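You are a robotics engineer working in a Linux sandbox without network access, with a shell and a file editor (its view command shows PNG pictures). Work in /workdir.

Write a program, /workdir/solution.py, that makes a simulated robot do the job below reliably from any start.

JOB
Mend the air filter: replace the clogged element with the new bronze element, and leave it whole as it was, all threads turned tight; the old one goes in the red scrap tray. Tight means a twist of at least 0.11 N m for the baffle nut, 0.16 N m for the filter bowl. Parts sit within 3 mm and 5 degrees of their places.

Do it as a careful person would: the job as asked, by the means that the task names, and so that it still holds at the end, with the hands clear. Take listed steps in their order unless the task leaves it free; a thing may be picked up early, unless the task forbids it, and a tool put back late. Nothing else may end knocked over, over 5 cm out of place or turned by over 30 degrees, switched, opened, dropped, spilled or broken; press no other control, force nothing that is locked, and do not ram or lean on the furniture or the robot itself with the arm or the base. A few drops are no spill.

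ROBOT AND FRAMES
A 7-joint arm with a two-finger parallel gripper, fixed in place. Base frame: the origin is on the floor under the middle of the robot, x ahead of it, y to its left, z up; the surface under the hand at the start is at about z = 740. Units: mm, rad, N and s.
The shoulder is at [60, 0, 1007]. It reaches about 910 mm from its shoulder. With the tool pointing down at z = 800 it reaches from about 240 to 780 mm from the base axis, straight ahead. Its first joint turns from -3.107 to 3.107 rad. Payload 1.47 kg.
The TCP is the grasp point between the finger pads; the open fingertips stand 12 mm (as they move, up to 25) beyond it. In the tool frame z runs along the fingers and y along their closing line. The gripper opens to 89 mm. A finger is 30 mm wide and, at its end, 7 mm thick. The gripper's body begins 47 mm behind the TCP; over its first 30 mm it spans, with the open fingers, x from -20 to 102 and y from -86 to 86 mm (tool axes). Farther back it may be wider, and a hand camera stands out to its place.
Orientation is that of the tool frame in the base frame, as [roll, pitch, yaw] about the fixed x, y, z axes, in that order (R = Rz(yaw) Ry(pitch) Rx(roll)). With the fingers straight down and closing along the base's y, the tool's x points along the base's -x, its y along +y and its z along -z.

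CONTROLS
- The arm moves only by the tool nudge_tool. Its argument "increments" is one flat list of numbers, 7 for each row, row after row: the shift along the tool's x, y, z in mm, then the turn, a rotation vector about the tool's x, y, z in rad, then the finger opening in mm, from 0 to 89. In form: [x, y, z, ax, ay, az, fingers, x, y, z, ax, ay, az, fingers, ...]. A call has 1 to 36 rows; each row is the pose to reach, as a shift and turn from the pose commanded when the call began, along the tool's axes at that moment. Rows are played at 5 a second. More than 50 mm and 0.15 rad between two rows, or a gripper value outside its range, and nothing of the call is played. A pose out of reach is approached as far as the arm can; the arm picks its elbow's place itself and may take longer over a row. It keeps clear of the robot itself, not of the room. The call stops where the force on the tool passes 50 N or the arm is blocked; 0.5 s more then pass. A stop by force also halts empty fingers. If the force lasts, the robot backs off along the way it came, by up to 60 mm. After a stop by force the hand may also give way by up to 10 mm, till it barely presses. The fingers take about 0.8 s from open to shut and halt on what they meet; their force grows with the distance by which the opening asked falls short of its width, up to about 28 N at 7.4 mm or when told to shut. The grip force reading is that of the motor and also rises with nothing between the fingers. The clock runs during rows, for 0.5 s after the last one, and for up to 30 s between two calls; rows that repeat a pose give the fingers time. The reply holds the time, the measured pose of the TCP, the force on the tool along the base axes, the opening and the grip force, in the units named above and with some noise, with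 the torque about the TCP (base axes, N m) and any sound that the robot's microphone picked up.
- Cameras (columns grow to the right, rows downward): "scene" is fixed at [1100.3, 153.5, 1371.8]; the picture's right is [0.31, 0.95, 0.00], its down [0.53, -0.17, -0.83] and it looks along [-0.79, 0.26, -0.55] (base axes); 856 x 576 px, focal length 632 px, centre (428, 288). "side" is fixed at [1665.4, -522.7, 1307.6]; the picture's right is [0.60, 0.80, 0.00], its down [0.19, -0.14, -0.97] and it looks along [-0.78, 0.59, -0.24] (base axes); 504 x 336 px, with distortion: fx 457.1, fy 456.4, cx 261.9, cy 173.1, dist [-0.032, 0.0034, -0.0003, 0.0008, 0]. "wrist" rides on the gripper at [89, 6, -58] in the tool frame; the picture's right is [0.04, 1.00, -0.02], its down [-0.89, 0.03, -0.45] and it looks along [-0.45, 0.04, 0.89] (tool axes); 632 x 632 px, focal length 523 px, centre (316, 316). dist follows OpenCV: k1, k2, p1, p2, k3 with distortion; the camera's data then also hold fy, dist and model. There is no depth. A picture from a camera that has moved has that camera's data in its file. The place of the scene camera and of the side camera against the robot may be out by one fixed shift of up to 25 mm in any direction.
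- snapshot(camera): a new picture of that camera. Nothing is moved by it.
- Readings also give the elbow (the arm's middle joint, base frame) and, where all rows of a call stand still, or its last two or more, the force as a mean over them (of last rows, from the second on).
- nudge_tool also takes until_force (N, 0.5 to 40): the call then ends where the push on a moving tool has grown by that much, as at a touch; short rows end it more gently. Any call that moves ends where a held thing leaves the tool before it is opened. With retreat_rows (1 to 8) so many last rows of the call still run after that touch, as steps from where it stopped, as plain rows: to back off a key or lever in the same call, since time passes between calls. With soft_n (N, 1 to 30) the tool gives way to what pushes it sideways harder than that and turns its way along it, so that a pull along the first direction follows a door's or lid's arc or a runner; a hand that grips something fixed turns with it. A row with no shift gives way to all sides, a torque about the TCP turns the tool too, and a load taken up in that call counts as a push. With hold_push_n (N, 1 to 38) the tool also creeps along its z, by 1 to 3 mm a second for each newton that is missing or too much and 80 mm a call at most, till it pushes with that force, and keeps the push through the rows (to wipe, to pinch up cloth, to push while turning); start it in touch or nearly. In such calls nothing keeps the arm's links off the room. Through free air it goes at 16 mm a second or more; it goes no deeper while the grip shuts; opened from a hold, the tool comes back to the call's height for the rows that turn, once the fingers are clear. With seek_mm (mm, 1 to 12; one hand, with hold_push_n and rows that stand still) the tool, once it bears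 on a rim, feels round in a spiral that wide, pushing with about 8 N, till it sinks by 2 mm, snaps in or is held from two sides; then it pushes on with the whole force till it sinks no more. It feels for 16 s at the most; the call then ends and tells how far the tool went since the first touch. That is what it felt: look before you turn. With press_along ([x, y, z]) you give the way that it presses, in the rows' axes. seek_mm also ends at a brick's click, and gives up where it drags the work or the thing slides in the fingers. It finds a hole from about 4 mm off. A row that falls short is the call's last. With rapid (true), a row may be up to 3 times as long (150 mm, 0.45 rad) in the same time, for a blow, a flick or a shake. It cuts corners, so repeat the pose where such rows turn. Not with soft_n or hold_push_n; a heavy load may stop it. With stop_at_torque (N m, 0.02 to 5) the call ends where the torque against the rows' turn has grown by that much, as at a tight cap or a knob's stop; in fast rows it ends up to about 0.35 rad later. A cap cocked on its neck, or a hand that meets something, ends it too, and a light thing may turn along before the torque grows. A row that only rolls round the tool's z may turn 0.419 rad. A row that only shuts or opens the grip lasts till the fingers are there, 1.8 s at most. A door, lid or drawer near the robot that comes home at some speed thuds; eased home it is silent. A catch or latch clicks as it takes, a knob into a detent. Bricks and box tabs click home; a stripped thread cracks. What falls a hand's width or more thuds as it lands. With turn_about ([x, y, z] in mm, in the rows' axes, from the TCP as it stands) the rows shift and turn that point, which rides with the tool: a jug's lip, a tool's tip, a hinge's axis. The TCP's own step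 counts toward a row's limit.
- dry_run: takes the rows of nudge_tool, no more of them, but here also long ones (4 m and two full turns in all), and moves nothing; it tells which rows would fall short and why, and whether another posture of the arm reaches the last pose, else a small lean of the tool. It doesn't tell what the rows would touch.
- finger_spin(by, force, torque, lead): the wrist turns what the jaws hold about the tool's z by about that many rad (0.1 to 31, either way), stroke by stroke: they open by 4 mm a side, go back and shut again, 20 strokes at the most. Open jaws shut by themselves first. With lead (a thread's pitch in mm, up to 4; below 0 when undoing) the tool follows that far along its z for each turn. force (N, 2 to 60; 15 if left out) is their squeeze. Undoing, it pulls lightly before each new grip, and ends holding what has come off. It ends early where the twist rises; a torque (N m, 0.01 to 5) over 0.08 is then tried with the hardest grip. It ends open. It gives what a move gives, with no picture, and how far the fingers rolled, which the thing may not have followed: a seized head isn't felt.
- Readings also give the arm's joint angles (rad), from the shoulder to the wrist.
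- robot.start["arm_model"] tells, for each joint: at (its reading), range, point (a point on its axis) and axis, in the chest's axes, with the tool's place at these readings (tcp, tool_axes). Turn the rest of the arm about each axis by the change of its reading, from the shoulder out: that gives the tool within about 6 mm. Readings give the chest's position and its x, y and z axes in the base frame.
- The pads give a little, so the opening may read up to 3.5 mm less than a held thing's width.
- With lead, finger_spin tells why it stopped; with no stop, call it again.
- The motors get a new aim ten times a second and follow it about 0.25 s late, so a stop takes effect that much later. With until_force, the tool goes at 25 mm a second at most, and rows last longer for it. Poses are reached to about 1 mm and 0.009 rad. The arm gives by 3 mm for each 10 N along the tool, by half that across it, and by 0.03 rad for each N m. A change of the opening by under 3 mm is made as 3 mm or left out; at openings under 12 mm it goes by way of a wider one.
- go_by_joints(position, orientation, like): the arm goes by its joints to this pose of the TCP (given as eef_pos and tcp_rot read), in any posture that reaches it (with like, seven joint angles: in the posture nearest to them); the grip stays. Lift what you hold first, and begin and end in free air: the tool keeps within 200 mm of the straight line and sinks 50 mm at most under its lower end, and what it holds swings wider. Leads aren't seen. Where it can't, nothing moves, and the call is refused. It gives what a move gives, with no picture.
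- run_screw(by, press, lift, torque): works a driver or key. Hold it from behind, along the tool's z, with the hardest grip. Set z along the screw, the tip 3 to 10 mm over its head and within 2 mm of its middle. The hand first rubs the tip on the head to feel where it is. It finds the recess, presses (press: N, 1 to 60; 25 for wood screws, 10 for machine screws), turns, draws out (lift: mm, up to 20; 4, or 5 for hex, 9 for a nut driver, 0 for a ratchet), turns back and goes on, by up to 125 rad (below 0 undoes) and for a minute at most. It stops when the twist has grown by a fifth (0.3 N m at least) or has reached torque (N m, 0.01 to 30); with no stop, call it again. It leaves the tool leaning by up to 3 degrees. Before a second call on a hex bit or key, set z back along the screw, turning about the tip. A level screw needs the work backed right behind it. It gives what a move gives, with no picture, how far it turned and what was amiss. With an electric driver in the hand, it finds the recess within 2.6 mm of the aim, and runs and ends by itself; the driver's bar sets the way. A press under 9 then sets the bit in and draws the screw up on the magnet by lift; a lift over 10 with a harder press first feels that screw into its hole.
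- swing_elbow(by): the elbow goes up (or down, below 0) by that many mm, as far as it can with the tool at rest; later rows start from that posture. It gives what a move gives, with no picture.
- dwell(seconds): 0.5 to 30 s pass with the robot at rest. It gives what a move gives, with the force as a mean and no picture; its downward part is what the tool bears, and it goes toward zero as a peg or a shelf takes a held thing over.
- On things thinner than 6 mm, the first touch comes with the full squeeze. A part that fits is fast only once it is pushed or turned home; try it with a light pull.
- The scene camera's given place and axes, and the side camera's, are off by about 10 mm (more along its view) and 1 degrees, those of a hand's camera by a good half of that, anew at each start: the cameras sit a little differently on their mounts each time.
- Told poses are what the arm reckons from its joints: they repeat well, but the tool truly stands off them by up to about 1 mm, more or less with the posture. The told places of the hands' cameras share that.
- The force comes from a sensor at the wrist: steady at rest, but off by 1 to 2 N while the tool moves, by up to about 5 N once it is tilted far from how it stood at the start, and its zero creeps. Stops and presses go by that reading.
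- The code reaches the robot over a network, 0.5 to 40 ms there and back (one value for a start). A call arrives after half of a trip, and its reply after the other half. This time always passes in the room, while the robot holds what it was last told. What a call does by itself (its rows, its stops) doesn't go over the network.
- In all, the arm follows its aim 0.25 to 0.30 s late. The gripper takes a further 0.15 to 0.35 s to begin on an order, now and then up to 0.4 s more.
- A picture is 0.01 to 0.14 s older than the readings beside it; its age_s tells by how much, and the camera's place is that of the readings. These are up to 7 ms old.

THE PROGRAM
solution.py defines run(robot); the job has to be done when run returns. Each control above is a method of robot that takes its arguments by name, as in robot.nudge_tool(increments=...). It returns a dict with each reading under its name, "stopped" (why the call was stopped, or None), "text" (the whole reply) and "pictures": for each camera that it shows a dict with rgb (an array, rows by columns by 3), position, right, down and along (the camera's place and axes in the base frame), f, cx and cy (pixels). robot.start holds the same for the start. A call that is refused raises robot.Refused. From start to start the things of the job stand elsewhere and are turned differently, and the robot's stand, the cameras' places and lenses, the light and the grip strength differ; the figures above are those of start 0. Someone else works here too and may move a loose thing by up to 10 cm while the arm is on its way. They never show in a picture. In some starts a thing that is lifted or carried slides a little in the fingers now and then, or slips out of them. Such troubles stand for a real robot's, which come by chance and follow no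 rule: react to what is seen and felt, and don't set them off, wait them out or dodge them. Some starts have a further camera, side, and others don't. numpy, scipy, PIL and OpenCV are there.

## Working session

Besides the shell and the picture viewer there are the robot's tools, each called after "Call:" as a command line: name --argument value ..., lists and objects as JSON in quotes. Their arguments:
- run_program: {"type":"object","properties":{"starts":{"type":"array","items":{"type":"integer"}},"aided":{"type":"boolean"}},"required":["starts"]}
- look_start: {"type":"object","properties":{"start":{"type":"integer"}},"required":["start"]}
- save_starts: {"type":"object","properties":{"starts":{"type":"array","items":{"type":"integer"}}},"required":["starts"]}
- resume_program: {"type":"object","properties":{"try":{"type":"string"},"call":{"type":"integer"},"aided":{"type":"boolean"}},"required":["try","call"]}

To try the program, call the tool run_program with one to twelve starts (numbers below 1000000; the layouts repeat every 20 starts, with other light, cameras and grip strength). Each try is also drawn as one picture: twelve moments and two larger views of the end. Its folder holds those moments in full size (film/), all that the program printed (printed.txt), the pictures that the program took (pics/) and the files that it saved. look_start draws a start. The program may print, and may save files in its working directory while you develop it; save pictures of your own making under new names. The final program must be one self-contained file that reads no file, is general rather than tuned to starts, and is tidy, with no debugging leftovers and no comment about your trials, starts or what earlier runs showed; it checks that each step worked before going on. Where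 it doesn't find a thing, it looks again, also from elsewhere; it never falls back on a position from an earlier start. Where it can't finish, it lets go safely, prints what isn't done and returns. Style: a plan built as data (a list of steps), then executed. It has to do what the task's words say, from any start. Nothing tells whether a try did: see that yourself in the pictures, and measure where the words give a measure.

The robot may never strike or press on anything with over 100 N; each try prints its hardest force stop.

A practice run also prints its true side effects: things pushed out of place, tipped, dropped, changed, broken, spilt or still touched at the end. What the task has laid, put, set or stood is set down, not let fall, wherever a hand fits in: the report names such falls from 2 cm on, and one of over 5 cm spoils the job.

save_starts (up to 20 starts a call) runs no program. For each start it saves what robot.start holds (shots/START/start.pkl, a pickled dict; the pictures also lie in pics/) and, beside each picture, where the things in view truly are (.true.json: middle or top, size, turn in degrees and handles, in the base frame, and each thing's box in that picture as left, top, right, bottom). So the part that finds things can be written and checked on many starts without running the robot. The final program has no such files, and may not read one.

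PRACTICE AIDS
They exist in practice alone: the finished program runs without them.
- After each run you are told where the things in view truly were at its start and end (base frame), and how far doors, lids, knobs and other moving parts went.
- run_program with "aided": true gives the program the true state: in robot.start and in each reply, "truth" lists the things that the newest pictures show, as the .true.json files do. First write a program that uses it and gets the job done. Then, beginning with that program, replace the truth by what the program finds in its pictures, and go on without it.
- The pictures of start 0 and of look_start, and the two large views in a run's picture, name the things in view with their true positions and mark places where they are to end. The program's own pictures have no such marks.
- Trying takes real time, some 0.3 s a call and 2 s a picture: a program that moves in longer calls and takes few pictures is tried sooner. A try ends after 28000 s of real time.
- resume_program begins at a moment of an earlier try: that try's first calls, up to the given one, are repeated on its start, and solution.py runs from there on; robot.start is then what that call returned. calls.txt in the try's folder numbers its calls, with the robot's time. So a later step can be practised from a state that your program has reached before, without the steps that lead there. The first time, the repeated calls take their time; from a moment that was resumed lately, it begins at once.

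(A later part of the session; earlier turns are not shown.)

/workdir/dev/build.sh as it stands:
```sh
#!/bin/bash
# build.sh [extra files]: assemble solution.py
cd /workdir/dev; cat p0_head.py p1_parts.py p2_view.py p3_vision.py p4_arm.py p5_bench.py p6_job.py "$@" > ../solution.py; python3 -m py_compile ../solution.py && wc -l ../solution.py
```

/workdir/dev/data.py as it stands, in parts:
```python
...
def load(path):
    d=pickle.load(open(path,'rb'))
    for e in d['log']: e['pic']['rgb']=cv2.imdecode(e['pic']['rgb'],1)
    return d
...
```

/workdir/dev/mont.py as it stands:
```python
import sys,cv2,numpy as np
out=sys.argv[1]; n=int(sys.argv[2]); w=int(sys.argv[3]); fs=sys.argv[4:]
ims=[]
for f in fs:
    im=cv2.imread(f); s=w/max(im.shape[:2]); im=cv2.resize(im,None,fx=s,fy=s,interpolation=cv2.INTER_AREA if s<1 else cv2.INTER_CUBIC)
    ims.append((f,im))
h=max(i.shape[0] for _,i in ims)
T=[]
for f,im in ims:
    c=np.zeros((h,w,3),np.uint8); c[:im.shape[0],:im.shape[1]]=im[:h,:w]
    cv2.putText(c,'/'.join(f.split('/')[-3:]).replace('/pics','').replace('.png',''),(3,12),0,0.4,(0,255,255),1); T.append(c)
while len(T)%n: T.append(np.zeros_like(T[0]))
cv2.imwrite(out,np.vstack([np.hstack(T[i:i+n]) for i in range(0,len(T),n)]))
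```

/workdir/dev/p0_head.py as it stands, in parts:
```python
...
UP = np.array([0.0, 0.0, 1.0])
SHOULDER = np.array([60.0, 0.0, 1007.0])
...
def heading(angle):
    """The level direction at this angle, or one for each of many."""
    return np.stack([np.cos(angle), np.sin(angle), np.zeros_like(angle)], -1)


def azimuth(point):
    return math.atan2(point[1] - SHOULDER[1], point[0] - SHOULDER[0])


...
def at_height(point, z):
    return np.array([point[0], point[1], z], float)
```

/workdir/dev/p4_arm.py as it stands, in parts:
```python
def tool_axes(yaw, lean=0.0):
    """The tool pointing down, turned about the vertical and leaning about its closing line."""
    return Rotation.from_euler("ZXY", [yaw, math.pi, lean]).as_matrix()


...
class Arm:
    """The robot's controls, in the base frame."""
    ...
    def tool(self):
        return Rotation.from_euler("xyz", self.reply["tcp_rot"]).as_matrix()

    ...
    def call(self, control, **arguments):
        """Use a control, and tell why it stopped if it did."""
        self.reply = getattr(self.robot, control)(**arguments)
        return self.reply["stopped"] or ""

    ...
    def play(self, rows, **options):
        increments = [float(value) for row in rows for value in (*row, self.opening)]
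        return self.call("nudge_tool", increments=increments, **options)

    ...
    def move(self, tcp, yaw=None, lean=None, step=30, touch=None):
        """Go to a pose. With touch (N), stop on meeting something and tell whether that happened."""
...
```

```bash
cd /workdir && grep -n " 43[0-9]\.[0-9] s" runs/015_start138/calls.txt; grep -n " 7[01][0-9]\.[0-9] s" runs/015_start123/calls.txt; python3 - <<'E'
import pickle
s=pickle.load(open('/workdir/shots/0/start.pkl','rb'))
print(s.keys())
import pprint
pprint.pprint(s['arm_model'],width=200)
E
cat dev/e8.py; cat dev/lib0.py | head -70
```

```text
95:95 430.2 s nudge_tool
96:96 434.4 s nudge_tool
97:97 435.1 s nudge_tool
98:98 435.9 s nudge_tool
99:99 436.6 s nudge_tool
100:100 436.7 s snapshot
101:101 438.0 s nudge_tool
102:102 439.6 s nudge_tool
192:192 700.1 s nudge_tool
193:193 701.1 s nudge_tool
194:194 702.1 s nudge_tool
195:195 702.1 s snapshot
196:196 703.3 s nudge_tool
197:197 706.9 s nudge_tool
198:198 707.9 s nudge_tool
199:199 707.9 s snapshot
200:200 709.5 s nudge_tool
201:201 710.9 s nudge_tool
202:202 711.8 s nudge_tool
203:203 712.8 s nudge_tool
204:204 712.8 s snapshot
205:205 714.3 s nudge_tool
206:206 716.8 s nudge_tool
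207:207 717.6 s nudge_tool
208:208 718.3 s nudge_tool
209:209 719.1 s nudge_tool
210:210 719.1 s snapshot
dict_keys(['stopped', 'text', 'time', 'eef_pos', 'tcp_rot', 'wrist_force', 'wrist_torque', 'grip_width', 'grasp_force', 'joint angles', 'elbow', 'chest position', 'chest axes', 'pictures', 'arm_model'])
{'at': [1.20375, -0.11921, 0.01012, 1.62193, 0.00105, 1.63956, -1.92719],
 'axis': [[0.0, 0.0, 1.0], [-0.9334, 0.3589, 0.0], [-0.0427, -0.1109, 0.9929], [-0.9369, 0.3495, -0.0012], [0.3486, 0.9348, 0.068], [-0.937, 0.3494, -0.0002], [-0.0001, -0.0009, -1.0]],
 'point': [[60.0, 0.0, 0.0], [60.0, 0.0, 0.0], [47.5, -32.5, 290.9], [65.7, 16.3, 297.2], [183.2, 331.6, 397.8], [183.2, 331.6, 397.8], [209.7, 402.7, 300.7]],
 'range': [[-3.05433, 3.05433], [-2.02458, 2.05949], [-3.05433, 3.05433], [-0.05236, 3.15905], [-3.05433, 3.05433], [-1.65806, 3.10669], [-3.05433, 3.05433]],
 'slides': [False, False, False, False, False, False, False],
 'tcp': [209.7, 402.6, 150.9],
 'tool_axes': [[-1.0, 0.0005, 0.0001], [0.0005, 1.0, -0.0009], [-0.0001, -0.0009, -1.0]]}
def run(robot):
    a = Arm(robot); a.open=0
    a.snap(); a.grip(0,2)
    def pr(rep): print(a.st['eef_pos'],a.st['wrist_force'],a.st['wrist_torque'][2],a.st['grip_width'],(rep['stopped'] or '')[:30],a.truth['filter bowl']['centre'],a.truth['filter bowl']['yaw'],a.truth['filter bowl']['tilt'])
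    for i in range(4):
        rep=a.nudge([[0,0,0.08,0,0,0.25,0]]*2); pr(rep)
    print('undo')
    for i in range(10):
        rep=a.nudge([[0,0,-0.08,0,0,-0.25,0]]*2); pr(rep)
    rep=a.nudge([[0,0,-i,0,0,0,0] for i in range(1,8)],until_force=8); pr(rep)
import math, pickle
import numpy as np, cv2
from scipy.spatial.transform import Rotation as Rot

def down(yaw):
    return Rot.from_euler('xyz', [math.pi, 0, yaw]).as_matrix()
def wrap(a): return (a + math.pi) % (2*math.pi) - math.pi

class Arm:
    def __init__(s, robot):
        s.r = robot; s.st = robot.start; s.open = 89.0 if robot.start['grip_width']>80 else 0.0; s.truth = {}; s.n=0
        s.take(robot.start)
    def take(s, rep):
        if 'eef_pos' in rep: s.st = rep
        t = rep.get('truth')
        if t:
            for th in (t['things'] if isinstance(t, dict) else t): s.truth[th['name']] = th
        return rep
    @property
    def p(s): return np.array(s.st['eef_pos'], float)
    @property
    def R(s): return Rot.from_euler('xyz', s.st['tcp_rot']).as_matrix()
    @property
    def yaw(s): return math.atan2(s.R[1,0], s.R[0,0])
    def show(s, tag):
        st = s.st
        print(tag, 't',st['time'], st['eef_pos'], st['tcp_rot'], 'F', st['wrist_force'], 'T', st['wrist_torque'], 'w', st['grip_width'], st['grasp_force'], 'j7', st['joint angles'][6], 'stop', st['stopped'])
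    def nudge(s, rows, **kw):
        return s.take(s.r.nudge_tool(increments=[float(v) for r in rows for v in r], **kw))
    def move(s, p, rel=None, yaw=None, step=40, opening=None, **kw):
        """rel: yaw relative to the azimuth of p"""
        p = np.array(p, float)
        if opening is not None: s.open = opening
        az0 = math.atan2(s.p[1], s.p[0]-60); az1 = math.atan2(p[1], p[0]-60)
        j7 = s.st['joint angles'][6]
        if rel is not None: yaw = az1 + rel
        if yaw is None: yaw = s.yaw
        dy = wrap(yaw - s.yaw)
        pred = j7 + wrap(az1-az0) - dy
        if pred > math.pi: dy += 2*math.pi
        if pred < -math.pi: dy -= 2*math.pi
        R = s.R
        d = R.T @ (p - s.p)
        tilt = Rot.from_matrix(R.T @ down(s.yaw))
        n = max(1, math.ceil(np.linalg.norm(d)/step), math.ceil(abs(dy)/0.14))
        if n > 36:
            s.move((s.p+p)/2, yaw=s.yaw+dy/2, step=step, **kw)
            return s.move(p, yaw=yaw, step=step, **kw)
        rows = []
        for i in range(1, n+1):
            f = i/n
            rv = (Rot.from_rotvec(tilt.as_rotvec()*f) * Rot.from_rotvec([0,0,-dy*f])).as_rotvec()
            rows.append([*(d*f), *rv, s.open])
        return s.nudge(rows, **kw)
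    def grip(s, w, n=1):
        s.open = w
        return s.nudge([[0,0,0,0,0,0,w]]*n)
    def snap(s, cam='wrist', save=None):
        rep = s.take(s.r.snapshot(camera=cam))
        if save: pickle.dump(rep, open(f'{save}.pkl','wb'))
        return rep['pictures'][cam]
def extra(rep):
    return ' | '.join(l for l in rep['text'].split('\n') if not l.startswith(('time','eef','tcp','wrist_','joint','elbow','chest','grip_w','grasp_f')))
def tr(a,*names):
    for n in names:
        t=a.truth.get(n); print('   TRUE',n,t and (t['centre'],t['yaw'],t['tilt']))
```

```bash
cd /workdir && cat > dev/e9.py <<'E'


def run(robot):
    a = Arm(robot); a.opening = 0 if robot.start['grasp_force'] > 5 else robot.start['grip_width']
    def show(t): print(t, a.tcp, a.reply['joint angles'], a.reply['elbow'], a.reply['stopped'])
    show('start')
    r = robot.dry_run(increments=[0,0,20,0,0,0,a.opening, 0,0,45,0,0,0,a.opening, 0,0,100,0,0,0,a.opening]); print(r['text'][:900], list(r.keys()))
    a.play([[0,0,8*k,0,0,0] for k in range(1,6)]); show('down'); print(a.reply['text'][:900])
    a.play([[0,0,-8*k,0,0,0] for k in range(1,6)]); show('up')
    a.call('swing_elbow', by=200); show('swing'); print(a.reply['text'][:700])
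    r = robot.dry_run(increments=[0,0,20,0,0,0,a.opening, 0,0,45,0,0,0,a.opening, 0,0,100,0,0,0,a.opening]); print(r['text'][:900], list(r.keys()))
E
dev/build.sh e9.py
```

```text
1039 ../solution.py
```

Call:
resume_program --try "015_start138" --call 99

```text
start 138: the program ran to its end; ended at 441 s after 5 calls; force stops 0; side effects: af baffle is still touched; picture: runs/016_start138/film.png
truly, at the start (base frame, mm): bronze element middle [375.0, 338.0, 759.0], turned 174.0 degrees; baffle nut middle [67.0, 458.0, 845.0], turned 5.0 degrees; filter bowl middle [67.0, 458.0, 840.0], turned 74.0 degrees; clogged element middle [67.0, 458.0, 817.0], turned 5.0 degrees; red scrap tray top [229.0, 440.0, 742.0], turned -7.0 degrees
truly, at the end (base frame, mm): bronze element middle [375.0, 338.0, 759.0], turned 174.0 degrees; baffle nut middle [-124.0, 468.0, 878.0], turned 68.0 degrees; filter bowl middle [-72.0, 376.0, 791.0], turned 94.0 degrees; clogged element middle [67.0, 458.0, 817.0], turned 5.0 degrees; red scrap tray top [229.0, 440.0, 742.0], turned -7.0 degrees; filter leaflet middle [65.0, 675.0, 871.0], turned 11.0 degrees; scrap tray middle [229.0, 440.0, 753.0], turned -7.0 degrees
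start [-122.9  468.6  896.2] [-1.096, -0.188, 3.033, 2.023, 0.023, 0.932, -0.564] [17.1, 97.0, 1285.0] None
every row is in reach ['stopped', 'text', 'every row is in reach', 'pictures']
down [-122.6  468.3  856.3] [-1.075, -0.25, 3.014, 2.068, 0.04, 0.827, -0.578] [7.9, 110.9, 1278.0] None
time: 438.2
eef_pos: [-122.6, 468.3, 856.3]
tcp_rot: [3.141, 0.002, 2.491]
wrist_force: [-0.1, 0.4, -0.2]
wrist_torque: [-0.05, -0.02, -0.01]
grip_width: 34.0
grasp_force: 27.3
joint angles: [-1.075, -0.25, 3.014, 2.068, 0.04, 0.827, -0.578]
elbow: [7.9, 110.9, 1278.0]
joints allow a turn about the tool's z of: [0.0, -2.443]
chest position: [0.1, -0.0, 1007.2]
chest axes: [[1.0, 0.0, 0.0], [0.0, 1.0, 0.0], [0.0, 0.0, 1.0]]
up [-122.5  468.3  896.8] [-1.051, -0.187, 2.988, 2.025, 0.033, 0.934, -0.572] [15.0, 95.9, 1285.0] None
swing [-122.6  468.1  896.4] [-1.051, -0.188, 2.988, 2.025, 0.033, 0.932, -0.572] [15.0, 95.9, 1285.0] None
time: 440.6
eef_pos: [-122.6, 468.1, 896.4]
tcp_rot: [3.14, 0.002, 2.491]
wrist_force: [-0.3, 0.0, -0.3]
wrist_torque: [0.0, -0.05, -0.01]
grip_width: 34.0
grasp_force: 26.9
joint angles: [-1.051, -0.188, 2.988, 2.025, 0.033, 0.932, -0.572]
elbow: [15.0, 95.9, 1285.0]
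out of reach, approached as far as the arm can: row 1
chest position: [0.1, -0.0, 1007.2]
chest axes: [[1.0, 0.0, 0.0], [0.0, 1.0, 0.0], [0.0, 0.0, 1.0]]
every row is in reach ['stopped', 'text', 'every row is in reach', 'pictures']
```

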